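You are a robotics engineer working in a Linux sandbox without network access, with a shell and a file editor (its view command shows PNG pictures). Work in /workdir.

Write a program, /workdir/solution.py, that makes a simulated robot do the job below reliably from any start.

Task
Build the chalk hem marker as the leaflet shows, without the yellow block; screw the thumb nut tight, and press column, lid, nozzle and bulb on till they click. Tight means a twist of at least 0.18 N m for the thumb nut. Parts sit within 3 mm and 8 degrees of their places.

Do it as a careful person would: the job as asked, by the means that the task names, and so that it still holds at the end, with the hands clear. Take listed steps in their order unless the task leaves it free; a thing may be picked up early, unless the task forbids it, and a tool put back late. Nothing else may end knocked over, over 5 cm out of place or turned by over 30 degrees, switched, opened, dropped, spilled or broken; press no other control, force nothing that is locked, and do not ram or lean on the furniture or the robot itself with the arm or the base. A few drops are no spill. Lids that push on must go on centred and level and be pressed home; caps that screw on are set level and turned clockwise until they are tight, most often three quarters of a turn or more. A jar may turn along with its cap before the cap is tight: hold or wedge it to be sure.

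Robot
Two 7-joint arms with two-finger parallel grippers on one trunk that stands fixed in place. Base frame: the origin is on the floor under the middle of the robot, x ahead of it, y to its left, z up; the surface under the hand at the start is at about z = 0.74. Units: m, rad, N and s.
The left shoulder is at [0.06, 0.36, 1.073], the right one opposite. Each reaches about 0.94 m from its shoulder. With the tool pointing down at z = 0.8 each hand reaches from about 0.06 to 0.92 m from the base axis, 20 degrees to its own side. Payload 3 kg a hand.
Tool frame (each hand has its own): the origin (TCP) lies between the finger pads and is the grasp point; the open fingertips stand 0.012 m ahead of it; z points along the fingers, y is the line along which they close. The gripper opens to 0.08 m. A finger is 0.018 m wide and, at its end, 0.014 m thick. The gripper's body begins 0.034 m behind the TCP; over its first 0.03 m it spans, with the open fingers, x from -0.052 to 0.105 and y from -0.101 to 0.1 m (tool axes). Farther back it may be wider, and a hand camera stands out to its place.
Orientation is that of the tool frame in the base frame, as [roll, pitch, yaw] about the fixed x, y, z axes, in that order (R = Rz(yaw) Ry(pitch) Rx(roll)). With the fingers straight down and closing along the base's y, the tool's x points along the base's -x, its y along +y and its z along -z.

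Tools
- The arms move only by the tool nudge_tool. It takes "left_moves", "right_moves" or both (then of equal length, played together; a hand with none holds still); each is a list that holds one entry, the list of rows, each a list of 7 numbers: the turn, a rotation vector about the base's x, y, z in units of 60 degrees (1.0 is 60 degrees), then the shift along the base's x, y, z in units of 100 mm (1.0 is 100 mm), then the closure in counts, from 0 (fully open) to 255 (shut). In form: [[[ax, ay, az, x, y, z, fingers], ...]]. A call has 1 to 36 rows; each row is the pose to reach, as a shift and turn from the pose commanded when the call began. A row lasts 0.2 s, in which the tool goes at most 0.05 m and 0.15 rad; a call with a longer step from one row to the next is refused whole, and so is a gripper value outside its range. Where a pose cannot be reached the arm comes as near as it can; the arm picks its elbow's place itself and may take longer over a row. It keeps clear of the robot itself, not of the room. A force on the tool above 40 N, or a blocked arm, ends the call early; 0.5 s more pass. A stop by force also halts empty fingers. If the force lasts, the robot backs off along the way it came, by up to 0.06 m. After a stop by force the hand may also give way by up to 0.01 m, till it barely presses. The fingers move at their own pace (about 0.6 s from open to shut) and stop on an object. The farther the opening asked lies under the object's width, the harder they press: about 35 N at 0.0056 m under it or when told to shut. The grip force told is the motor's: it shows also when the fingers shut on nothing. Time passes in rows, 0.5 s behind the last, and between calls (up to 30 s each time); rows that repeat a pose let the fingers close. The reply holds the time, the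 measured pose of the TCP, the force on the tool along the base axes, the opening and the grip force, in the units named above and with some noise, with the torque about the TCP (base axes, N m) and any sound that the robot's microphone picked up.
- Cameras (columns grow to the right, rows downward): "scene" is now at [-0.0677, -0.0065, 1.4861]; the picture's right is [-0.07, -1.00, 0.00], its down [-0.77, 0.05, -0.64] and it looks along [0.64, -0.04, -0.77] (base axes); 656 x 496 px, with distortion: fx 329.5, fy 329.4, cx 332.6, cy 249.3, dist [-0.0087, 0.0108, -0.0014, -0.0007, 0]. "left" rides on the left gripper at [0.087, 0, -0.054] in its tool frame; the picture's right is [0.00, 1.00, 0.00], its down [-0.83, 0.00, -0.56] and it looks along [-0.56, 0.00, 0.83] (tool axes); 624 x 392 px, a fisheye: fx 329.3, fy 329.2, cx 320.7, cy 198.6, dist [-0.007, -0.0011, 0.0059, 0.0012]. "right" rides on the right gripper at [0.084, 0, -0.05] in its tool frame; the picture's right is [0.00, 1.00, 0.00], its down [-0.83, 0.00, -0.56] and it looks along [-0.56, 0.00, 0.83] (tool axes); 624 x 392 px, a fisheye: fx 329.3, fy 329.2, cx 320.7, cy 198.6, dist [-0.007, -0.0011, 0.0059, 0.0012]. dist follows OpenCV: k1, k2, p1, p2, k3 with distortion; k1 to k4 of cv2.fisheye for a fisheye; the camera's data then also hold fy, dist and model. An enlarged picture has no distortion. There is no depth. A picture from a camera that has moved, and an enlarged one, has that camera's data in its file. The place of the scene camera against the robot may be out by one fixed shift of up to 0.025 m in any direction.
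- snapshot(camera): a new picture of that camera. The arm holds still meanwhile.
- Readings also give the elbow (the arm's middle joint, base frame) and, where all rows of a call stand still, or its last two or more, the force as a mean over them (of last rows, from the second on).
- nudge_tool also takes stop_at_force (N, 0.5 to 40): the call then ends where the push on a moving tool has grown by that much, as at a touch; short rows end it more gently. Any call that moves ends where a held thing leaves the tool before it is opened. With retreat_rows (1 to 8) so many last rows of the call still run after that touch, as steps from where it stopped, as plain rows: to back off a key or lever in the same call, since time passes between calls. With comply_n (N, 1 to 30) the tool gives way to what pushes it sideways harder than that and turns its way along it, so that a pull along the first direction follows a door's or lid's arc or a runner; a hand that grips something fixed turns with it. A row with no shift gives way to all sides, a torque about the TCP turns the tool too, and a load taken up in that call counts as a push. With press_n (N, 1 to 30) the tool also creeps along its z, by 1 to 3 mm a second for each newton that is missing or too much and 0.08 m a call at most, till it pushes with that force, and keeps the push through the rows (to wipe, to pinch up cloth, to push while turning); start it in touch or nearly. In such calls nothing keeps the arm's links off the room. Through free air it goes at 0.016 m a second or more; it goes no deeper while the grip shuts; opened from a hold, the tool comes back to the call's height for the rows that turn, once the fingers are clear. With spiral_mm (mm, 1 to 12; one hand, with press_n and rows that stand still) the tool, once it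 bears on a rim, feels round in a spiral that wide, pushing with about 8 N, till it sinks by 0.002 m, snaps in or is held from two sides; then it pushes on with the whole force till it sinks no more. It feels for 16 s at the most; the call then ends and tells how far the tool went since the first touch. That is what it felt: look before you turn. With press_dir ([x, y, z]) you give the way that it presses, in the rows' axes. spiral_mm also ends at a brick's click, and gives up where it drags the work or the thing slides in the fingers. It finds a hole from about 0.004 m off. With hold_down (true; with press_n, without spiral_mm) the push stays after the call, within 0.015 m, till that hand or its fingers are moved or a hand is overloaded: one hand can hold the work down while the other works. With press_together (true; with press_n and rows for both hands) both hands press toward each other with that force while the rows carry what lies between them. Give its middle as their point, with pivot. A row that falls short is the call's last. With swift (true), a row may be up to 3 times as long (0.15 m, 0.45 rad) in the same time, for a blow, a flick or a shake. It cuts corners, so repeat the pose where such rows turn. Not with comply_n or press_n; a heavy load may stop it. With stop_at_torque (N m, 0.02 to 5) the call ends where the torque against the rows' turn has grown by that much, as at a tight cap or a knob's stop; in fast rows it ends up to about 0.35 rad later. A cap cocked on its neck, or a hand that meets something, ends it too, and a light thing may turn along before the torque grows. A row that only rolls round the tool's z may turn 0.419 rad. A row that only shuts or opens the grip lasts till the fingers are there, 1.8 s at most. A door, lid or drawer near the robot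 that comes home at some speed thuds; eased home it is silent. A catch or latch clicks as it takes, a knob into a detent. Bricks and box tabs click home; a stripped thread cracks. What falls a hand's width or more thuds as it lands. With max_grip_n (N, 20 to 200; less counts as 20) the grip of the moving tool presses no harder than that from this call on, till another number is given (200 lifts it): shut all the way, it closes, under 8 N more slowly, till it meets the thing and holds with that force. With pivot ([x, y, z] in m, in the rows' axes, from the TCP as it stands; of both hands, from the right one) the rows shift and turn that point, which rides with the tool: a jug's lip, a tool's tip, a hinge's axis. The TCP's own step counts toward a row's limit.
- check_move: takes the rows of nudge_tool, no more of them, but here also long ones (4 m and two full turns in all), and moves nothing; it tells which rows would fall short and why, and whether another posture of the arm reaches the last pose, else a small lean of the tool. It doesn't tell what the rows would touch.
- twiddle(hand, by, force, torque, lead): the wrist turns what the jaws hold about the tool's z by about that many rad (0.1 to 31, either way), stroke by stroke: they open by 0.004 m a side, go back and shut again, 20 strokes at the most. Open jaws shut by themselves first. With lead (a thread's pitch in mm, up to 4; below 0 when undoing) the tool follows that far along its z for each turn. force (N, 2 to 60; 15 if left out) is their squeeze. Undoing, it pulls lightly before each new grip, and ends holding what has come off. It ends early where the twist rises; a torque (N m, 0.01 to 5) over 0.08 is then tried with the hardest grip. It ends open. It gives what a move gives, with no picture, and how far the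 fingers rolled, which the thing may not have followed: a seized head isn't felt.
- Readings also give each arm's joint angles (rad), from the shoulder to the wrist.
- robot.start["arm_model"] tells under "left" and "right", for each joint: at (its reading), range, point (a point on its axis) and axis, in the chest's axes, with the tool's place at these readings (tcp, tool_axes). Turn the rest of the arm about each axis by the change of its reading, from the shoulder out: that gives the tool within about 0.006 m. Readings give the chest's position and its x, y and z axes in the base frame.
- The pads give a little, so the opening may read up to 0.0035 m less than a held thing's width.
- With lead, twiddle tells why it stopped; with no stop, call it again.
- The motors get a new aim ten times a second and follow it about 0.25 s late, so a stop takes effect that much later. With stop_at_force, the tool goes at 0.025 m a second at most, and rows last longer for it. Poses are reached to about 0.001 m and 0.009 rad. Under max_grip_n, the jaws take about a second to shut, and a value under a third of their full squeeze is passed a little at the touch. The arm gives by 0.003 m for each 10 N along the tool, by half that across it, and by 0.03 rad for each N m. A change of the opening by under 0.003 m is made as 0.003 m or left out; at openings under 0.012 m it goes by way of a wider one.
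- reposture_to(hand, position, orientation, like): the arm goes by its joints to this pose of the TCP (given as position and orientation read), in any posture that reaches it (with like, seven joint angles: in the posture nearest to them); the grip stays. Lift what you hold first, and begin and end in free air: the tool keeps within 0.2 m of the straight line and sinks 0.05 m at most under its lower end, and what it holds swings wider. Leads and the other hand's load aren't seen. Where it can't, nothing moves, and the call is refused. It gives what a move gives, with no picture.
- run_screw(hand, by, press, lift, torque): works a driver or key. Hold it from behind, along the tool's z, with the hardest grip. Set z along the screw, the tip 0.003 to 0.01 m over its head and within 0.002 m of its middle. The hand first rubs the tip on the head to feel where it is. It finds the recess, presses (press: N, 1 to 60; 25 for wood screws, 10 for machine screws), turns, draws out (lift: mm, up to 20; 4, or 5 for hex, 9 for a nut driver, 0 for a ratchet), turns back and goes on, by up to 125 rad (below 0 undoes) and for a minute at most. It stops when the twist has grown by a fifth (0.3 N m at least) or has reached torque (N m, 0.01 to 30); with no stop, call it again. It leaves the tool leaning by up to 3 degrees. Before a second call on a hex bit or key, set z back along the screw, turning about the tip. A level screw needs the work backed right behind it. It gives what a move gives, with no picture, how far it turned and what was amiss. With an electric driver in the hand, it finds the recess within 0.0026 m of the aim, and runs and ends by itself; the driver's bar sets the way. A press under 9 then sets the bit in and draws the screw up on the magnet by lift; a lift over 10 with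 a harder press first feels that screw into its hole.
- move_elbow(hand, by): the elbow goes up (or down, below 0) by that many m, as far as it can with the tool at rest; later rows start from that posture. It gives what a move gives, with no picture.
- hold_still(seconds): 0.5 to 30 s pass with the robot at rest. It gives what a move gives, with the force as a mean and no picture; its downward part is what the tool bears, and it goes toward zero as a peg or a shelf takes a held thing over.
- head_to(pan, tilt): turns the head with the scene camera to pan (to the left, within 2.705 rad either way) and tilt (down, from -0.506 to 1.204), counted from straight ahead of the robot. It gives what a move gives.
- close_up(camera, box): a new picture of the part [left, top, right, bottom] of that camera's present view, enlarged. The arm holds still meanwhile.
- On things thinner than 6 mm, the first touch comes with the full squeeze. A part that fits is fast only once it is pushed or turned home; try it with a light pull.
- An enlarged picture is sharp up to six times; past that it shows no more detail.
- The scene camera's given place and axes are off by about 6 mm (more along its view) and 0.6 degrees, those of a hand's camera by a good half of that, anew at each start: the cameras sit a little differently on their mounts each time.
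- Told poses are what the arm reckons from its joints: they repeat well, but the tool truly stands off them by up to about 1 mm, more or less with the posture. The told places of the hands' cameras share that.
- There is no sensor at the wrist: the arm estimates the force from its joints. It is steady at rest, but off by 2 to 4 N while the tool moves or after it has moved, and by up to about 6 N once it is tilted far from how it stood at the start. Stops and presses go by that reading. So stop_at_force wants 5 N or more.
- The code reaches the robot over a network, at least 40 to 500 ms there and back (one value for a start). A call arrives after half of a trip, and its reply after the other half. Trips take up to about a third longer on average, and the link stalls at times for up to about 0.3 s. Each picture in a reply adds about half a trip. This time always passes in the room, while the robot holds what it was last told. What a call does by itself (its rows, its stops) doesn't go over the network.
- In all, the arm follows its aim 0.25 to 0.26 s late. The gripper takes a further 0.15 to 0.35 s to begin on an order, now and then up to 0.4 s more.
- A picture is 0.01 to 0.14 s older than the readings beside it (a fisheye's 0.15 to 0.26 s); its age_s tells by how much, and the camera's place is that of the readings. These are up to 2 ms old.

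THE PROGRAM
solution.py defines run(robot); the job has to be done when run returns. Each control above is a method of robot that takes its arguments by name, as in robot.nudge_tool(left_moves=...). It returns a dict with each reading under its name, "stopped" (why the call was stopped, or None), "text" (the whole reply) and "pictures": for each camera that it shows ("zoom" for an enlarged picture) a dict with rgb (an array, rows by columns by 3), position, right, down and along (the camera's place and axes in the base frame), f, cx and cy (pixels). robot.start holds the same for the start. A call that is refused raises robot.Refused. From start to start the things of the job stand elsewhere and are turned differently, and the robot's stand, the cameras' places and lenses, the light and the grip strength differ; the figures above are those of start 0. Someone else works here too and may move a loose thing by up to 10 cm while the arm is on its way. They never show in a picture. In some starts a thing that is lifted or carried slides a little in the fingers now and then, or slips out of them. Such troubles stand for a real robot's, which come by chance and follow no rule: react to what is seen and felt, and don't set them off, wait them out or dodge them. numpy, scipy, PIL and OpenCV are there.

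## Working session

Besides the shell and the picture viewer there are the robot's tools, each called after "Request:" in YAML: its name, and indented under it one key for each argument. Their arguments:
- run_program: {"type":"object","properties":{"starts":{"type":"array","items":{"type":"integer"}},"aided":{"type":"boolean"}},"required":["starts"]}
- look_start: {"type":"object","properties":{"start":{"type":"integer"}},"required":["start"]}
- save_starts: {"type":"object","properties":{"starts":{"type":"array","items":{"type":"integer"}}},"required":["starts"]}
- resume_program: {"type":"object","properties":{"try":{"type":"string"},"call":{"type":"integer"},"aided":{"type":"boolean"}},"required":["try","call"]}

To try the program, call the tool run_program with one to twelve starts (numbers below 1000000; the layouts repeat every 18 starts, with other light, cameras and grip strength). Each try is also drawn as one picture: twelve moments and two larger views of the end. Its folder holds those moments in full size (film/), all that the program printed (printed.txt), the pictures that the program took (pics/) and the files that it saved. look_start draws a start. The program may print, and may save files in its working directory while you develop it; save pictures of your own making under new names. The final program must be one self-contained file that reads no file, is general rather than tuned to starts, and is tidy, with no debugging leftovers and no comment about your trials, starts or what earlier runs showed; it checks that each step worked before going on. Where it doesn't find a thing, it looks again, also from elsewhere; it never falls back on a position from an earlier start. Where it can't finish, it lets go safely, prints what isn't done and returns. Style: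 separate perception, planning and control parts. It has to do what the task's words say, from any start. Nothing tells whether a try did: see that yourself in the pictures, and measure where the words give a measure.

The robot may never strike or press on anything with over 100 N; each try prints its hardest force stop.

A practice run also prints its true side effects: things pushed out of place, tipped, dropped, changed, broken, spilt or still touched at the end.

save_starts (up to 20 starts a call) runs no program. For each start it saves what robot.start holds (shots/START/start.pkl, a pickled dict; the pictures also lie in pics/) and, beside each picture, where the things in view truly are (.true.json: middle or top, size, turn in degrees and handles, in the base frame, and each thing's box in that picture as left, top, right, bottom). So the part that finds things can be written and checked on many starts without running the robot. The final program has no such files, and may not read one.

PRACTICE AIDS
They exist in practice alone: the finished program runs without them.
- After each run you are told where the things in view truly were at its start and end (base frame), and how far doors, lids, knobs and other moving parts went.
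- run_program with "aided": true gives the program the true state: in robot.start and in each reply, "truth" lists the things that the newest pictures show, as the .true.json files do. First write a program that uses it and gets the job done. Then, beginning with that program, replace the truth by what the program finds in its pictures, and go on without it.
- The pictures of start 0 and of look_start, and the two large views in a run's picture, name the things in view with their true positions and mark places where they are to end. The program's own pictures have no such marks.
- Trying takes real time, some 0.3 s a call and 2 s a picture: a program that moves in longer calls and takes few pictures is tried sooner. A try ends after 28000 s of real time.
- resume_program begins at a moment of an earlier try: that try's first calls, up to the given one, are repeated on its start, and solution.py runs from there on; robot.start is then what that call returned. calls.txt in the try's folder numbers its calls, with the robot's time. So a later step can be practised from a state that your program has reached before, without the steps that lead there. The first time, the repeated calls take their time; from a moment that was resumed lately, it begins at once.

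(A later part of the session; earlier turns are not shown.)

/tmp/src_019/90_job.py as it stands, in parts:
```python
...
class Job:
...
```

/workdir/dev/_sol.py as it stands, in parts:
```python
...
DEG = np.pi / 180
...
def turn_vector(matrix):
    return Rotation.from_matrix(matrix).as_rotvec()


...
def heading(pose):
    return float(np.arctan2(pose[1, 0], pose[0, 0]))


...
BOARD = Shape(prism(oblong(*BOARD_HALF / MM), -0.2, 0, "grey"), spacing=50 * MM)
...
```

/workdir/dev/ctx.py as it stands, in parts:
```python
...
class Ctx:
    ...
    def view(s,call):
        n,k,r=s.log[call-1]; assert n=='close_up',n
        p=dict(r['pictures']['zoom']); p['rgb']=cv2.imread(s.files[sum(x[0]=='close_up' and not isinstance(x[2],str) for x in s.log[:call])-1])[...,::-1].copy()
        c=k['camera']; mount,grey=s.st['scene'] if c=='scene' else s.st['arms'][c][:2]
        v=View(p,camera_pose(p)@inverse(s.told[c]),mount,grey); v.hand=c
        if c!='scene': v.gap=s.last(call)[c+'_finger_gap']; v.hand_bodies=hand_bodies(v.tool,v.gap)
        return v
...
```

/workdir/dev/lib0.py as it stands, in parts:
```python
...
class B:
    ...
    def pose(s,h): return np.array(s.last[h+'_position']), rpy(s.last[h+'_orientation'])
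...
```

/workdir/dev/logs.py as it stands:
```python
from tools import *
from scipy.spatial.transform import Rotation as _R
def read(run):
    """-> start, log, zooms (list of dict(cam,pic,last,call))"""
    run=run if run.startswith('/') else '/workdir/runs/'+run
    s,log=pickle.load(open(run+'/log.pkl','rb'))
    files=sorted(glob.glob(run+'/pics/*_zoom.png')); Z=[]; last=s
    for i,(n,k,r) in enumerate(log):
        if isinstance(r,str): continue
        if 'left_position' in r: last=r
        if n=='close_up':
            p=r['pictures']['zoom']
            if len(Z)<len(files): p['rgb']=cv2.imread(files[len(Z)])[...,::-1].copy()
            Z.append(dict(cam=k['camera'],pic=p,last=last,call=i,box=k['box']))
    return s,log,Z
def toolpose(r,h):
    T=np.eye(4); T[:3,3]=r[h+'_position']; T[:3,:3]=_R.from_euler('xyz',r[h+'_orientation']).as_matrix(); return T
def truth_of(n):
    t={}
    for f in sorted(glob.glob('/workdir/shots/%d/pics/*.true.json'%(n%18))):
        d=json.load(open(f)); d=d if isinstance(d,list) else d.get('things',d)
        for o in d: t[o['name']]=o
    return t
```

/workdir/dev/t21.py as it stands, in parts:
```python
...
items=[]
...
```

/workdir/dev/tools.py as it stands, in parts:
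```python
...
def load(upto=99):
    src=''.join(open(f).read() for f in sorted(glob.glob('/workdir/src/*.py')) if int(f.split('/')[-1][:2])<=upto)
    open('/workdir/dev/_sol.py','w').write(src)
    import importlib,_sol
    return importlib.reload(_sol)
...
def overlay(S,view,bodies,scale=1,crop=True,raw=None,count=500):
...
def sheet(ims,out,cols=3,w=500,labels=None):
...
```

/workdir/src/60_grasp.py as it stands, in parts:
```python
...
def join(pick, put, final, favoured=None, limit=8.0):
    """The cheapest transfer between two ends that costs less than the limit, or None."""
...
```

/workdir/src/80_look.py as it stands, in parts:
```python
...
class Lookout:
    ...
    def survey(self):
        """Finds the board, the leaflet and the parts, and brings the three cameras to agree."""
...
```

Request:
run_program:
  starts: [59,45,52,36,37,38,40,43,46,47]
  aided: true

```text
start 59: the program ran to its end; ended at 876 s after 387 calls; force stops 0; side effects: none; picture: runs/021_start59/film.png
truly, at the start (base frame, m): hem marker base middle [0.735, 0.06, 0.763], turned -90.0 degrees; blue gauge block middle [0.572, 0.281, 0.763], turned -38.0 degrees; red gauge block middle [0.794, 0.41, 0.756], turned -148.0 degrees; marker carriage middle [0.581, 0.149, 0.764], turned -87.0 degrees; top sleeve middle [0.829, 0.12, 0.76], turned 20.0 degrees; chalk jar middle [0.545, -0.084, 0.77], turned -156.0 degrees; chalk sieve middle [0.658, -0.268, 0.755], turned 115.0 degrees; feed pipe middle [0.86, -0.175, 0.755], turned 165.0 degrees; scale column middle [0.785, 0.21, 0.811], turned -90.0 degrees; thumb nut middle [0.761, 0.357, 0.754], turned 140.0 degrees; jar lid middle [0.737, -0.327, 0.756], turned 14.0 degrees; fan nozzle middle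 [0.659, -0.17, 0.76], turned -74.0 degrees; puffer bulb middle [0.846, -0.073, 0.766], turned 102.0 degrees; hem marker work board middle [0.695, 0.06, 0.75], turned -90.0 degrees; yellow gauge block middle [0.785, 0.3, 0.759], turned -80.0 degrees
truly, at the end (base frame, m): hem marker base middle [0.741, 0.063, 0.763], turned -103.0 degrees; blue gauge block middle [0.742, 0.014, 0.795], turned 167.0 degrees; red gauge block middle [0.742, 0.013, 0.816], turned 77.0 degrees; marker carriage middle [0.742, 0.06, 0.838], turned -103.0 degrees; top sleeve middle [0.741, 0.013, 0.864], turned 76.0 degrees; chalk jar middle [0.756, 0.055, 0.849], turned 176.0 degrees; chalk sieve middle [0.756, 0.056, 0.86], turned 27.0 degrees; feed pipe middle [0.737, 0.059, 0.879], turned 78.0 degrees; scale column middle [0.742, 0.013, 0.826], turned 167.0 degrees; thumb nut middle [0.742, 0.013, 0.88], turned -40.0 degrees; jar lid middle [0.756, 0.055, 0.87], turned -27.0 degrees; fan nozzle middle [0.703, 0.067, 0.853], turned -103.0 degrees; puffer bulb middle [0.766, 0.102, 0.856], turned 122.0 degrees; yellow gauge block middle [0.785, 0.301, 0.759], turned -80.0 degrees
The hem marker is built.
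real 2217 s, cpu 109 s

start 45: the program ran to its end; ended at 1040 s after 433 calls; force stops 0; side effects: none; picture: runs/021_start45/film.png
truly, at the start (base frame, m): hem marker base middle [0.585, -0.04, 0.763], turned -90.0 degrees; blue gauge block middle [0.529, 0.263, 0.763], turned -15.0 degrees; red gauge block middle [0.715, 0.197, 0.753], turned 158.0 degrees; marker carriage middle [0.692, -0.036, 0.764], turned -88.0 degrees; top sleeve middle [0.388, 0.094, 0.76], turned -159.0 degrees; chalk jar middle [0.669, -0.166, 0.77], turned -35.0 degrees; chalk sieve middle [0.56, -0.432, 0.755], turned 98.0 degrees; feed pipe middle [0.629, -0.376, 0.759], turned 28.0 degrees; scale column middle [0.635, 0.11, 0.811], turned -90.0 degrees; thumb nut middle [0.412, 0.215, 0.754], turned -82.0 degrees; jar lid middle [0.45, -0.365, 0.756], turned 28.0 degrees; fan nozzle middle [0.563, -0.313, 0.76], turned -2.0 degrees; puffer bulb middle [0.446, -0.029, 0.766], turned -5.0 degrees; yellow gauge block middle [0.635, 0.2, 0.759], turned -80.0 degrees; hem marker leaflet middle [0.862, 0.015, 0.873], turned -87.0 degrees; hem marker work board middle [0.545, -0.04, 0.75], turned -90.0 degrees
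truly, at the end (base frame, m): hem marker base middle [0.584, -0.043, 0.763], turned -91.0 degrees; blue gauge block middle [0.595, -0.091, 0.795], turned -91.0 degrees; red gauge block middle [0.595, -0.091, 0.816], turned 89.0 degrees; marker carriage middle [0.586, -0.045, 0.838], turned -91.0 degrees; top sleeve middle [0.595, -0.092, 0.864], turned 179.0 degrees; chalk jar middle [0.601, -0.047, 0.849], turned -81.0 degrees; chalk sieve middle [0.6, -0.047, 0.86], turned -58.0 degrees; feed pipe middle [0.581, -0.046, 0.879], turned 89.0 degrees; scale column middle [0.595, -0.091, 0.826], turned 179.0 degrees; thumb nut middle [0.595, -0.091, 0.88], turned -18.0 degrees; jar lid middle [0.601, -0.047, 0.87], turned -34.0 degrees; fan nozzle middle [0.547, -0.046, 0.852], turned -91.0 degrees; puffer bulb middle [0.601, 0.001, 0.856], turned 77.0 degrees; yellow gauge block middle [0.635, 0.2, 0.759], turned -80.0 degrees
Looking again: the part slipped out of the right hand.
The hem marker is built.
real 4166 s, cpu 1823 s

start 52: the program ran to its end; ended at 783 s after 341 calls; force stops 0; side effects: none; picture: runs/021_start52/film.png
truly, at the start (base frame, m): hem marker base middle [0.729, -0.052, 0.763], turned -90.0 degrees; blue gauge block middle [0.834, 0.183, 0.763], turned -124.0 degrees; red gauge block middle [0.64, 0.241, 0.756], turned 128.0 degrees; marker carriage middle [0.593, -0.1, 0.764], turned 71.0 degrees; top sleeve middle [0.577, 0.113, 0.76], turned -44.0 degrees; chalk jar middle [0.533, -0.219, 0.77], turned 162.0 degrees; chalk sieve middle [0.573, -0.334, 0.755], turned -137.0 degrees; feed pipe middle [0.688, -0.27, 0.759], turned -175.0 degrees; scale column middle [0.78, 0.098, 0.811], turned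 -90.0 degrees; thumb nut middle [0.537, 0.244, 0.754], turned 7.0 degrees; jar lid middle [0.702, -0.368, 0.756], turned -82.0 degrees; fan nozzle middle [0.775, -0.425, 0.76], turned 72.0 degrees; puffer bulb middle [0.827, -0.166, 0.766], turned 70.0 degrees; yellow gauge block middle [0.78, 0.188, 0.759], turned -80.0 degrees; hem marker work board middle [0.689, -0.052, 0.75], turned -90.0 degrees
truly, at the end (base frame, m): hem marker base middle [0.73, -0.052, 0.763], turned -90.0 degrees; blue gauge block middle [0.741, -0.1, 0.795], turned 180.0 degrees; red gauge block middle [0.741, -0.1, 0.816], turned -90.0 degrees; marker carriage middle [0.732, -0.054, 0.838], turned -91.0 degrees; top sleeve middle [0.741, -0.101, 0.864], turned -91.0 degrees; chalk jar middle [0.746, -0.056, 0.849], turned -83.0 degrees; chalk sieve middle [0.747, -0.056, 0.86], turned 150.0 degrees; feed pipe middle [0.727, -0.056, 0.879], turned -90.0 degrees; scale column middle [0.741, -0.1, 0.826], turned 0.0 degrees; thumb nut middle [0.741, -0.1, 0.88], turned 7.0 degrees; jar lid middle [0.746, -0.056, 0.87], turned -142.0 degrees; fan nozzle middle [0.693, -0.056, 0.852], turned -91.0 degrees; puffer bulb middle [0.747, -0.008, 0.856], turned 110.0 degrees; yellow gauge block middle [0.78, 0.188, 0.759], turned -80.0 degrees
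The hem marker is built.
real 1992 s, cpu 79 s

start 36: the program ran to its end; ended at 844 s after 384 calls; force stops 0; side effects: none; picture: runs/021_start36/film.png
truly, at the start (base frame, m): hem marker base middle [0.588, -0.028, 0.763], turned -90.0 degrees; blue gauge block middle [0.426, 0.265, 0.763], turned -176.0 degrees; red gauge block middle [0.635, 0.377, 0.754], turned -15.0 degrees; marker carriage middle [0.436, -0.014, 0.764], turned -43.0 degrees; top sleeve middle [0.685, 0.12, 0.76], turned -51.0 degrees; chalk jar middle [0.408, -0.127, 0.77], turned -161.0 degrees; chalk sieve middle [0.588, -0.304, 0.755], turned -50.0 degrees; feed pipe middle [0.403, -0.281, 0.759], turned 5.0 degrees; scale column middle [0.638, 0.122, 0.811], turned -90.0 degrees; thumb nut middle [0.523, 0.216, 0.754], turned 164.0 degrees; jar lid middle [0.422, -0.385, 0.756], turned 82.0 degrees; fan nozzle middle [0.672, -0.379, 0.76], turned 112.0 degrees; puffer bulb middle [0.693, -0.125, 0.766], turned 142.0 degrees; yellow gauge block middle [0.638, 0.212, 0.759], turned -80.0 degrees; hem marker work board middle [0.548, -0.028, 0.75], turned -90.0 degrees; hem marker leaflet middle [0.853, 0.059, 0.873], turned -85.0 degrees
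truly, at the end (base frame, m): hem marker base middle [0.588, -0.027, 0.763], turned -90.0 degrees; blue gauge block middle [0.6, -0.075, 0.795], turned 180.0 degrees; red gauge block middle [0.6, -0.075, 0.816], turned 0.0 degrees; marker carriage middle [0.59, -0.029, 0.838], turned -90.0 degrees; top sleeve middle [0.6, -0.075, 0.864], turned -4.0 degrees; chalk jar middle [0.605, -0.031, 0.849], turned -52.0 degrees; chalk sieve middle [0.606, -0.031, 0.86], turned -137.0 degrees; feed pipe middle [0.586, -0.031, 0.879], turned 89.0 degrees; scale column middle [0.6, -0.075, 0.826], turned -180.0 degrees; thumb nut middle [0.6, -0.075, 0.88], turned -71.0 degrees; jar lid middle [0.605, -0.031, 0.87], turned 8.0 degrees; fan nozzle middle [0.552, -0.031, 0.853], turned -91.0 degrees; puffer bulb middle [0.605, 0.017, 0.856], turned 146.0 degrees; yellow gauge block middle [0.638, 0.212, 0.759], turned -80.0 degrees
Looking again: the base is nowhere to be seen.
Looking again: the base is nowhere to be seen.
Looking again: the base is nowhere to be seen.
Looking again: the base is nowhere to be seen.
Looking again: the base is nowhere to be seen.
The hem marker is built.
real 2204 s, cpu 149 s

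start 37: the program ran to its end; ended at 898 s after 436 calls; force stops 0; side effects: none; picture: runs/021_start37/film.png
truly, at the start (base frame, m): hem marker base middle [0.682, 0.056, 0.763], turned -91.0 degrees; blue gauge block middle [0.468, 0.281, 0.758], turned 67.0 degrees; red gauge block middle [0.655, 0.438, 0.756], turned 74.0 degrees; marker carriage middle [0.519, 0.048, 0.764], turned 165.0 degrees; top sleeve middle [0.531, 0.24, 0.76], turned 8.0 degrees; chalk jar middle [0.568, -0.109, 0.77], turned -18.0 degrees; chalk sieve middle [0.719, -0.154, 0.755], turned -79.0 degrees; feed pipe middle [0.73, -0.27, 0.759], turned 29.0 degrees; scale column middle [0.735, 0.204, 0.811], turned -91.0 degrees; thumb nut middle [0.513, 0.419, 0.754], turned 20.0 degrees; jar lid middle [0.568, -0.231, 0.756], turned 179.0 degrees; fan nozzle middle [0.524, -0.28, 0.76], turned -173.0 degrees; puffer bulb middle [0.781, -0.1, 0.766], turned -110.0 degrees; yellow gauge block middle [0.737, 0.294, 0.759], turned -81.0 degrees; hem marker work board middle [0.642, 0.056, 0.75], turned -91.0 degrees
truly, at the end (base frame, m): hem marker base middle [0.677, 0.054, 0.763], turned -96.0 degrees; blue gauge block middle [0.684, 0.005, 0.795], turned -6.0 degrees; red gauge block middle [0.683, 0.006, 0.816], turned -96.0 degrees; marker carriage middle [0.678, 0.052, 0.838], turned -96.0 degrees; top sleeve middle [0.683, 0.005, 0.864], turned -96.0 degrees; chalk jar middle [0.693, 0.049, 0.849], turned 35.0 degrees; chalk sieve middle [0.693, 0.049, 0.86], turned -177.0 degrees; feed pipe middle [0.672, 0.052, 0.879], turned -96.0 degrees; scale column middle [0.684, 0.005, 0.826], turned 174.0 degrees; thumb nut middle [0.684, 0.005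, 0.88], turned 135.0 degrees; jar lid middle [0.693, 0.049, 0.87], turned 84.0 degrees; fan nozzle middle [0.639, 0.054, 0.852], turned -96.0 degrees; puffer bulb middle [0.698, 0.096, 0.856], turned 143.0 degrees; yellow gauge block middle [0.737, 0.295, 0.759], turned -81.0 degrees
Looking again: the blue block does not keep still.
Looking again: the blue block does not keep still.
The hem marker is built.
real 2137 s, cpu 150 s

start 38: the program ran to its end; ended at 1263 s after 506 calls; force stops 0; side effects: none; picture: runs/021_start38/film.png
truly, at the start (base frame, m): hem marker base middle [0.636, -0.081, 0.763], turned -89.0 degrees; blue gauge block middle [0.678, 0.329, 0.76], turned 32.0 degrees; red gauge block middle [0.467, 0.247, 0.756], turned -9.0 degrees; marker carriage middle [0.527, -0.257, 0.764], turned 87.0 degrees; top sleeve middle [0.456, 0.035, 0.76], turned 172.0 degrees; chalk jar middle [0.443, -0.179, 0.77], turned -24.0 degrees; chalk sieve middle [0.61, -0.406, 0.755], turned 23.0 degrees; feed pipe middle [0.5, -0.382, 0.759], turned 3.0 degrees; scale column middle [0.684, 0.07, 0.811], turned -89.0 degrees; thumb nut middle [0.589, 0.267, 0.754], turned 96.0 degrees; jar lid middle [0.595, -0.462, 0.756], turned 11.0 degrees; fan nozzle middle [0.732, -0.329, 0.76], turned 106.0 degrees; puffer bulb middle [0.489, -0.055, 0.766], turned -154.0 degrees; hem marker work board middle [0.596, -0.081, 0.75], turned -89.0 degrees; yellow gauge block middle [0.683, 0.16, 0.759], turned -79.0 degrees
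truly, at the end (base frame, m): hem marker base middle [0.602, -0.118, 0.763], turned -94.0 degrees; blue gauge block middle [0.611, -0.167, 0.795], turned -93.0 degrees; red gauge block middle [0.611, -0.166, 0.816], turned 87.0 degrees; marker carriage middle [0.603, -0.12, 0.838], turned -94.0 degrees; top sleeve middle [0.611, -0.167, 0.864], turned 176.0 degrees; chalk jar middle [0.618, -0.123, 0.849], turned 75.0 degrees; chalk sieve middle [0.619, -0.123, 0.86], turned 80.0 degrees; feed pipe middle [0.598, -0.121, 0.879], turned 84.0 degrees; scale column middle [0.611, -0.166, 0.826], turned 177.0 degrees; thumb nut middle [0.611, -0.166, 0.88], turned -126.0 degrees; jar lid middle [0.618, -0.123, 0.87], turned 51.0 degrees; fan nozzle middle [0.564, -0.118, 0.853], turned -94.0 degrees; puffer bulb middle [0.621, -0.075, 0.856], turned 78.0 degrees; yellow gauge block middle [0.683, 0.161, 0.759], turned -79.0 degrees
Looking again: the nut is not between the fingers.
The hem marker is built.
real 3244 s, cpu 159 s

start 40: the program ran to its end; ended at 731 s after 353 calls; force stops 0; side effects: none; picture: runs/021_start40/film.png
truly, at the start (base frame, m): hem marker base middle [0.583, -0.05, 0.763], turned -91.0 degrees; blue gauge block middle [0.674, 0.311, 0.763], turned 129.0 degrees; red gauge block middle [0.565, 0.168, 0.756], turned 99.0 degrees; marker carriage middle [0.419, -0.07, 0.764], turned 157.0 degrees; top sleeve middle [0.394, 0.065, 0.76], turned -103.0 degrees; chalk jar middle [0.53, -0.166, 0.77], turned -122.0 degrees; chalk sieve middle [0.589, -0.368, 0.755], turned 57.0 degrees; feed pipe middle [0.508, -0.348, 0.759], turned -8.0 degrees; scale column middle [0.637, 0.099, 0.811], turned -91.0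 degrees; thumb nut middle [0.713, 0.194, 0.753], turned 40.0 degrees; jar lid middle [0.433, -0.424, 0.756], turned -71.0 degrees; fan nozzle middle [0.503, -0.426, 0.76], turned -158.0 degrees; puffer bulb middle [0.698, 0.12, 0.766], turned -91.0 degrees; yellow gauge block middle [0.638, 0.189, 0.759], turned -81.0 degrees; hem marker work board middle [0.543, -0.05, 0.75], turned -91.0 degrees; hem marker leaflet middle [0.877, -0.001, 0.873], turned -96.0 degrees
truly, at the end (base frame, m): hem marker base middle [0.587, -0.052, 0.763], turned -95.0 degrees; blue gauge block middle [0.594, -0.1, 0.795], turned -5.0 degrees; red gauge block middle [0.595, -0.1, 0.816], turned -6.0 degrees; marker carriage middle [0.589, -0.054, 0.838], turned -96.0 degrees; top sleeve middle [0.595, -0.101, 0.864], turned 174.0 degrees; chalk jar middle [0.604, -0.057, 0.849], turned -70.0 degrees; chalk sieve middle [0.603, -0.057, 0.86], turned 8.0 degrees; feed pipe middle [0.584, -0.055, 0.879], turned 85.0 degrees; scale column middle [0.595, -0.1, 0.826], turned 175.0 degrees; thumb nut middle [0.595, -0.1, 0.88], turned -73.0 degrees; jar lid middle [0.604, -0.057, 0.87], turned -17.0 degrees; fan nozzle middle [0.55, -0.052, 0.853], turned -96.0 degrees; puffer bulb middle [0.608, -0.01, 0.856], turned 91.0 degrees; yellow gauge block middle [0.639, 0.189, 0.759], turned -81.0 degrees
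Looking again: the base is nowhere to be seen.
The hem marker is built.
real 1887 s, cpu 93 s

start 43: the program ran to its end; ended at 828 s after 388 calls; force stops 0; side effects: none; picture: runs/021_start43/film.png
truly, at the start (base frame, m): hem marker base middle [0.563, 0.028, 0.763], turned 33.0 degrees; blue gauge block middle [0.733, 0.171, 0.763], turned -42.0 degrees; red gauge block middle [0.671, 0.244, 0.756], turned -44.0 degrees; marker carriage middle [0.5, -0.19, 0.764], turned 1.0 degrees; top sleeve middle [0.751, 0.007, 0.76], turned 163.0 degrees; chalk jar middle [0.613, -0.211, 0.77], turned 100.0 degrees; chalk sieve middle [0.745, -0.355, 0.755], turned 114.0 degrees; feed pipe middle [0.462, -0.263, 0.755], turned 98.0 degrees; scale column middle [0.687, 0.106, 0.811], turned -87.0 degrees; thumb nut middle [0.592, 0.222, 0.754], turned 83.0 degrees; jar lid middle [0.5, -0.382, 0.756], turned -25.0 degrees; fan nozzle middle [0.626, -0.353, 0.76], turned 73.0 degrees; puffer bulb middle [0.746, 0.109, 0.766], turned -38.0 degrees; yellow gauge block middle [0.682, 0.196, 0.759], turned -77.0 degrees; hem marker work board middle [0.605, -0.049, 0.75], turned -87.0 degrees
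truly, at the end (base frame, m): hem marker base middle [0.564, 0.028, 0.763], turned 32.0 degrees; blue gauge block middle [0.598, 0.063, 0.795], turned -58.0 degrees; red gauge block middle [0.598, 0.063, 0.816], turned 32.0 degrees; marker carriage middle [0.565, 0.03, 0.838], turned 32.0 degrees; top sleeve middle [0.599, 0.064, 0.864], turned -148.0 degrees; chalk jar middle [0.559, 0.043, 0.849], turned -155.0 degrees; chalk sieve middle [0.559, 0.042, 0.86], turned 159.0 degrees; feed pipe middle [0.569, 0.026, 0.879], turned -148.0 degrees; scale column middle [0.598, 0.063, 0.826], turned -58.0 degrees; thumb nut middle [0.598, 0.063, 0.88], turned -51.0 degrees; jar lid middle [0.559, 0.043, 0.87], turned -160.0 degrees; fan nozzle middle [0.587, -0.002, 0.852], turned 32.0 degrees; puffer bulb middle [0.518, 0.018, 0.856], turned -173.0 degrees; yellow gauge block middle [0.682, 0.195, 0.759], turned -77.0 degrees
Looking again: the part slipped out of the right hand.
The hem marker is built.
real 2008 s, cpu 103 s

start 46: the program ran to its end; ended at 822 s after 383 calls; force stops 0; side effects: none; picture: runs/021_start46/film.png
truly, at the start (base frame, m): hem marker base middle [0.682, 0.047, 0.763], turned -90.0 degrees; blue gauge block middle [0.633, 0.404, 0.763], turned 19.0 degrees; red gauge block middle [0.721, 0.41, 0.756], turned 12.0 degrees; marker carriage middle [0.519, 0.052, 0.764], turned -136.0 degrees; top sleeve middle [0.643, -0.072, 0.76], turned -19.0 degrees; chalk jar middle [0.49, 0.159, 0.77], turned -165.0 degrees; chalk sieve middle [0.673, -0.261, 0.755], turned -10.0 degrees; feed pipe middle [0.504, -0.214, 0.759], turned -66.0 degrees; scale column middle [0.732, 0.197, 0.811], turned -90.0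 degrees; thumb nut middle [0.538, 0.333, 0.754], turned 75.0 degrees; jar lid middle [0.799, -0.195, 0.756], turned 36.0 degrees; fan nozzle middle [0.723, -0.295, 0.76], turned 168.0 degrees; puffer bulb middle [0.861, 0.067, 0.757], turned 116.0 degrees; yellow gauge block middle [0.732, 0.287, 0.759], turned -80.0 degrees; hem marker work board middle [0.642, 0.047, 0.75], turned -90.0 degrees; hem marker leaflet middle [0.975, -0.019, 0.873], turned -92.0 degrees
truly, at the end (base frame, m): hem marker base middle [0.68, 0.046, 0.763], turned -92.0 degrees; blue gauge block middle [0.691, -0.002, 0.795], turned -92.0 degrees; red gauge block middle [0.69, -0.002, 0.816], turned -93.0 degrees; marker carriage middle [0.683, 0.044, 0.838], turned -93.0 degrees; top sleeve middle [0.69, -0.003, 0.864], turned -93.0 degrees; chalk jar middle [0.698, 0.041, 0.849], turned 179.0 degrees; chalk sieve middle [0.697, 0.041, 0.86], turned -96.0 degrees; feed pipe middle [0.678, 0.041, 0.879], turned -93.0 degrees; scale column middle [0.69, -0.002, 0.826], turned 178.0 degrees; thumb nut middle [0.69, -0.002, 0.88], turned -149.0 degrees; jar lid middle [0.698, 0.041, 0.87], turned 63.0 degrees; fan nozzle middle [0.644, 0.044, 0.853], turned -94.0 degrees; puffer bulb middle [0.7, 0.089, 0.856], turned -30.0 degrees; yellow gauge block middle [0.732, 0.287, 0.759], turned -80.0 degrees
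The hem marker is built.
real 2030 s, cpu 107 s

start 47: the program ran to its end; ended at 842 s after 381 calls; force stops 0; side effects: none; picture: runs/021_start47/film.png
truly, at the start (base frame, m): hem marker base middle [0.585, 0.01, 0.763], turned -90.0 degrees; blue gauge block middle [0.694, 0.239, 0.763], turned -121.0 degrees; red gauge block middle [0.41, 0.296, 0.756], turned -44.0 degrees; marker carriage middle [0.425, 0.023, 0.764], turned -130.0 degrees; top sleeve middle [0.396, -0.08, 0.76], turned -150.0 degrees; chalk jar middle [0.393, -0.173, 0.77], turned -148.0 degrees; chalk sieve middle [0.469, -0.283, 0.755], turned -42.0 degrees; feed pipe middle [0.52, -0.383, 0.755], turned 151.0 degrees; scale column middle [0.635, 0.16, 0.811], turned -90.0 degrees; thumb nut middle [0.564, 0.237, 0.754], turned -19.0 degrees; jar lid middle [0.622, -0.372, 0.756], turned -146.0 degrees; fan nozzle middle [0.534, -0.253, 0.76], turned -84.0 degrees; puffer bulb middle [0.777, -0.003, 0.757], turned -118.0 degrees; yellow gauge block middle [0.635, 0.25, 0.759], turned -80.0 degrees; hem marker work board middle [0.545, 0.01, 0.75], turned -90.0 degrees
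truly, at the end (base frame, m): hem marker base middle [0.572, 0.005, 0.763], turned -82.0 degrees; blue gauge block middle [0.591, -0.041, 0.795], turned 98.0 degrees; red gauge block middle [0.591, -0.04, 0.816], turned 97.0 degrees; marker carriage middle [0.574, 0.003, 0.838], turned -82.0 degrees; top sleeve middle [0.59, -0.042, 0.864], turned -172.0 degrees; chalk jar middle [0.589, 0.003, 0.849], turned -63.0 degrees; chalk sieve middle [0.589, 0.003, 0.86], turned -35.0 degrees; feed pipe middle [0.57, 0.001, 0.879], turned -83.0 degrees; scale column middle [0.59, -0.041, 0.826], turned -172.0 degrees; thumb nut middle [0.59, -0.041, 0.88], turned 134.0 degrees; jar lid middle [0.589, 0.003, 0.87], turned 167.0 degrees; fan nozzle middle [0.536, -0.004, 0.853], turned -82.0 degrees; puffer bulb middle [0.582, 0.051, 0.856], turned 159.0 degrees; yellow gauge block middle [0.635, 0.25, 0.759], turned -80.0 degrees
The hem marker is built.
real 2033 s, cpu 125 s
```

```bash
cd /workdir; head -30 runs/021_start36/notes.txt | cut -c1-200; echo; head -12 runs/021_start40/notes.txt | cut -c1-200; ls runs/021_start36 | grep '^d0' | head -30 | tr '\n' ' '
```

```text
[10] TROUBLE the base is nowhere to be seen
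[18] TROUBLE the base is nowhere to be seen
[26] TROUBLE the base is nowhere to be seen
[34] TROUBLE the base is nowhere to be seen
[42] TROUBLE the base is nowhere to be seen
[54] left camera: support 0.70 [ 0.2 -0.1  3.7]
[60] right camera: support 0.69 [ 4.3 -4.8 -3.2]
[61] ===== column t=112
[61] plan column left True 0.3 slant 0 0 tcp [ 0.  0. 99.]
[64] inspect column (0.95, array([0. , 0.3, 0.4]), 0.4)
[68] grasp column False 0.0137 40.6 d0.3 -0.5 0.2 r0.1 0.2 -0.0
[72] held column 0.97 d-0.4 -0.2 -0.3 r0.1 -0.1 -0.0 gap 0.0137
[73] guide base 0.94 265 d0.7 0.5 0.0 r-0.0 -0.0 0.0
[76] down True d-0.3 -0.2 1.5 r-0.2 -0.1 -0.1 [-1.9, 0.2, 0.8] None
[77] press 22 d-0.3 -0.6 -1.3 r0.1 0.1 -0.0 [-3.4, -0.3, -0.6] snap
[80] seated column 0.92 0.91 394 d-0.2 1.0 1.3 r0.1 0.0 -0.1
[80] ===== blue block t=161
[80] plan blue block left True 1.0 slant 12 12 tcp [ 0.6  0.  28.9]
[82] inspect blue block (0.9, array([-0.2, -0.8,  0.8]), 0.2)
[85] grasp blue block False 0.0254 40.9 d1.2 0.5 0.0 r0.1 0.1 -0.0
[89] held blue block 0.97 d-0.4 -0.0 -0.4 r0.1 -0.3 0.1 gap 0.0254
[90] guide column 0.98 350 d-0.3 -0.5 0.0 r-0.0 -0.0 -0.1
[94] down False d-0.1 0.5 47.2 r-0.0 0.1 -0.2 [-1.6, -0.4, 0.5] None
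[97] seated blue block 0.95 0.93 241 d-0.4 0.5 0.0 r0.0 0.2 -0.1
[97] ===== red block t=202
[102] study red block [(0.86, 26), (0.66, 26)] d0.5 0.1 0.6 r0.2 -0.9 0.4
[102] plan red block left True 1.1 slant 7 33 tcp [ 1.6  0.  14.5]
[105] inspect red block (0.84, array([-0. ,  0.3, -0.8]), 25.8)
[108] grasp red block False 0.0257 41.1 d-0.2 -0.2 -0.2 r0.1 -0.0 0.0
[112] held red block 0.81 d-0.7 -0.1 -1.1 r0.3 -0.5 0.2 gap 0.0257

[10] TROUBLE the base is nowhere to be seen
[22] left camera: support 0.74 [-1.6 -1.4 -0.9]
[28] right camera: support 0.69 [4.  0.6 0.2]
[29] ===== column t=48
[29] plan column right True 0.3 slant 0 0 tcp [ 0.  0. 99.]
[31] inspect column (0.92, array([ 0.1, -0.3, -0. ]), 0.1)
[35] grasp column False 0.0136 44.3 d0.0 0.1 0.0 r-0.2 0.1 -0.2
[39] held column 0.95 d-0.2 -0.3 -0.1 r0.2 -0.3 -0.1 gap 0.0136
[40] guide base 0.84 216 d0.4 -0.5 0.0 r-0.0 0.0 -0.0
[43] down True d-0.5 -0.0 1.4 r-0.0 -0.3 -0.0 [-0.5, 0.4, 0.9] None
[44] press 22 d-0.1 0.1 -1.2 r0.0 0.0 0.0 [0.1, 1.4, -1.5] snap
[47] seated column 0.95 0.94 391 d-0.1 -0.0 0.0 r-0.0 0.0 -0.2
d064_0.jpg d072_1.jpg d073_2.jpg d080_3.jpg d082_4.jpg d089_5.jpg d090_6.jpg d097_7.jpg 
```

```bash
cd /workdir/dev; export OMP_NUM_THREADS=1 OPENBLAS_NUM_THREADS=1; cat > rp.py <<'E'
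"""Replay robot: R(run) gives back the logged replies."""
from logs import *
import os
S=load(99)
import _sol as S
from _sol import *
np.set_printoptions(linewidth=200,legacy='1.25',suppress=True)
def DELTA(a,b): return 'd%s r%s'%(' '.join('%.1f'%v for v in (b-a)[:3,3]*1e3),' '.join('%.1f'%v for v in turn_vector(b[:3,:3]@a[:3,:3].T)/DEG))
S.NOTE=lambda *a:None; S.DRAW=lambda *a:None; S.DELTA=DELTA; S.EXTRA=lambda *a:None
class Diverged(Exception): pass
class R:
    Refused=KeyError
    def __init__(s,run):
        run='/workdir/runs/'+run
        s.start,s.log=pickle.load(open(run+'/log.pkl','rb')); s.files=sorted(glob.glob(run+'/pics/*_zoom.png')); s.i=0; s.p=0
    def __getattr__(s,name):
        def g(**k):
            n,kk,r=s.log[s.i]; s.i+=1
            if n!=name: raise Diverged((s.i,n,name))
            if n=='close_up':
                r=dict(r); r['pictures']={'zoom':dict(r['pictures']['zoom'],rgb=cv2.imread(s.files[s.p])[...,::-1].copy())}; s.p+=1
            return r
        return g
E
cat > t36.py <<'E'
from rp import *
ims=[];labels=[]
fb=S.find_board
def spy(view):
    f=fb(view); print('board',f.pose[:3,3].round(3),round(heading(f.pose)/DEG,1),round(f.support,2),view.grey)
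    ims.append(overlay(S,view,[(BOARD,f.pose)],crop=False)[::-1,::-1]); labels.append('%.2f'%f.support); return f
S.find_board=spy
for run,n in (('021_start36',2),('021_start40',1)):
  job=Job(R(run))
  for k in range(n):
    try: job.lookout.survey()
    except Trouble as t: print(t,{k:v[:3,3].round(2) for k,v in job.world.poses.items()})
sheet(ims,'/tmp/m.png',2,800,labels)
E
timeout 500 python3 t36.py
```

```text
board [ 0.553 -0.023  0.769] -0.2 0.95 [119.302925 120.708374 110.249664]
board [0.103 0.843 0.749] 0.2 0.07 [117.69084 120.02567 109.14725]
the base is nowhere to be seen {'rests': array([0.1 , 0.84, 0.75]), 'leaflet': array([0.28, 0.55, 0.74]), 'blue block': array([0.46, 0.28, 0.74]), 'sleeve': array([0.23, 0.34, 0.75])}
board [ 0.553 -0.023  0.769] -0.3 0.94 [119.17106  120.8891   110.140305]
board [0.103 0.842 0.749] 0.2 0.07 [117.65755  120.074455 109.0901  ]
the base is nowhere to be seen {'rests': array([0.1 , 0.84, 0.75]), 'leaflet': array([0.28, 0.55, 0.74]), 'blue block': array([0.46, 0.28, 0.74]), 'sleeve': array([0.23, 0.34, 0.75])}
board [ 0.551 -0.041  0.742] -1.9 0.92 [139.827   133.82819 121.18713]
board [0.095 0.847 0.748] -0.6 0.11 [139.74422  133.82549  121.334435]
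the base is nowhere to be seen {'rests': array([0.1 , 0.85, 0.75]), 'leaflet': array([0.37, 0.54, 0.74])}
```

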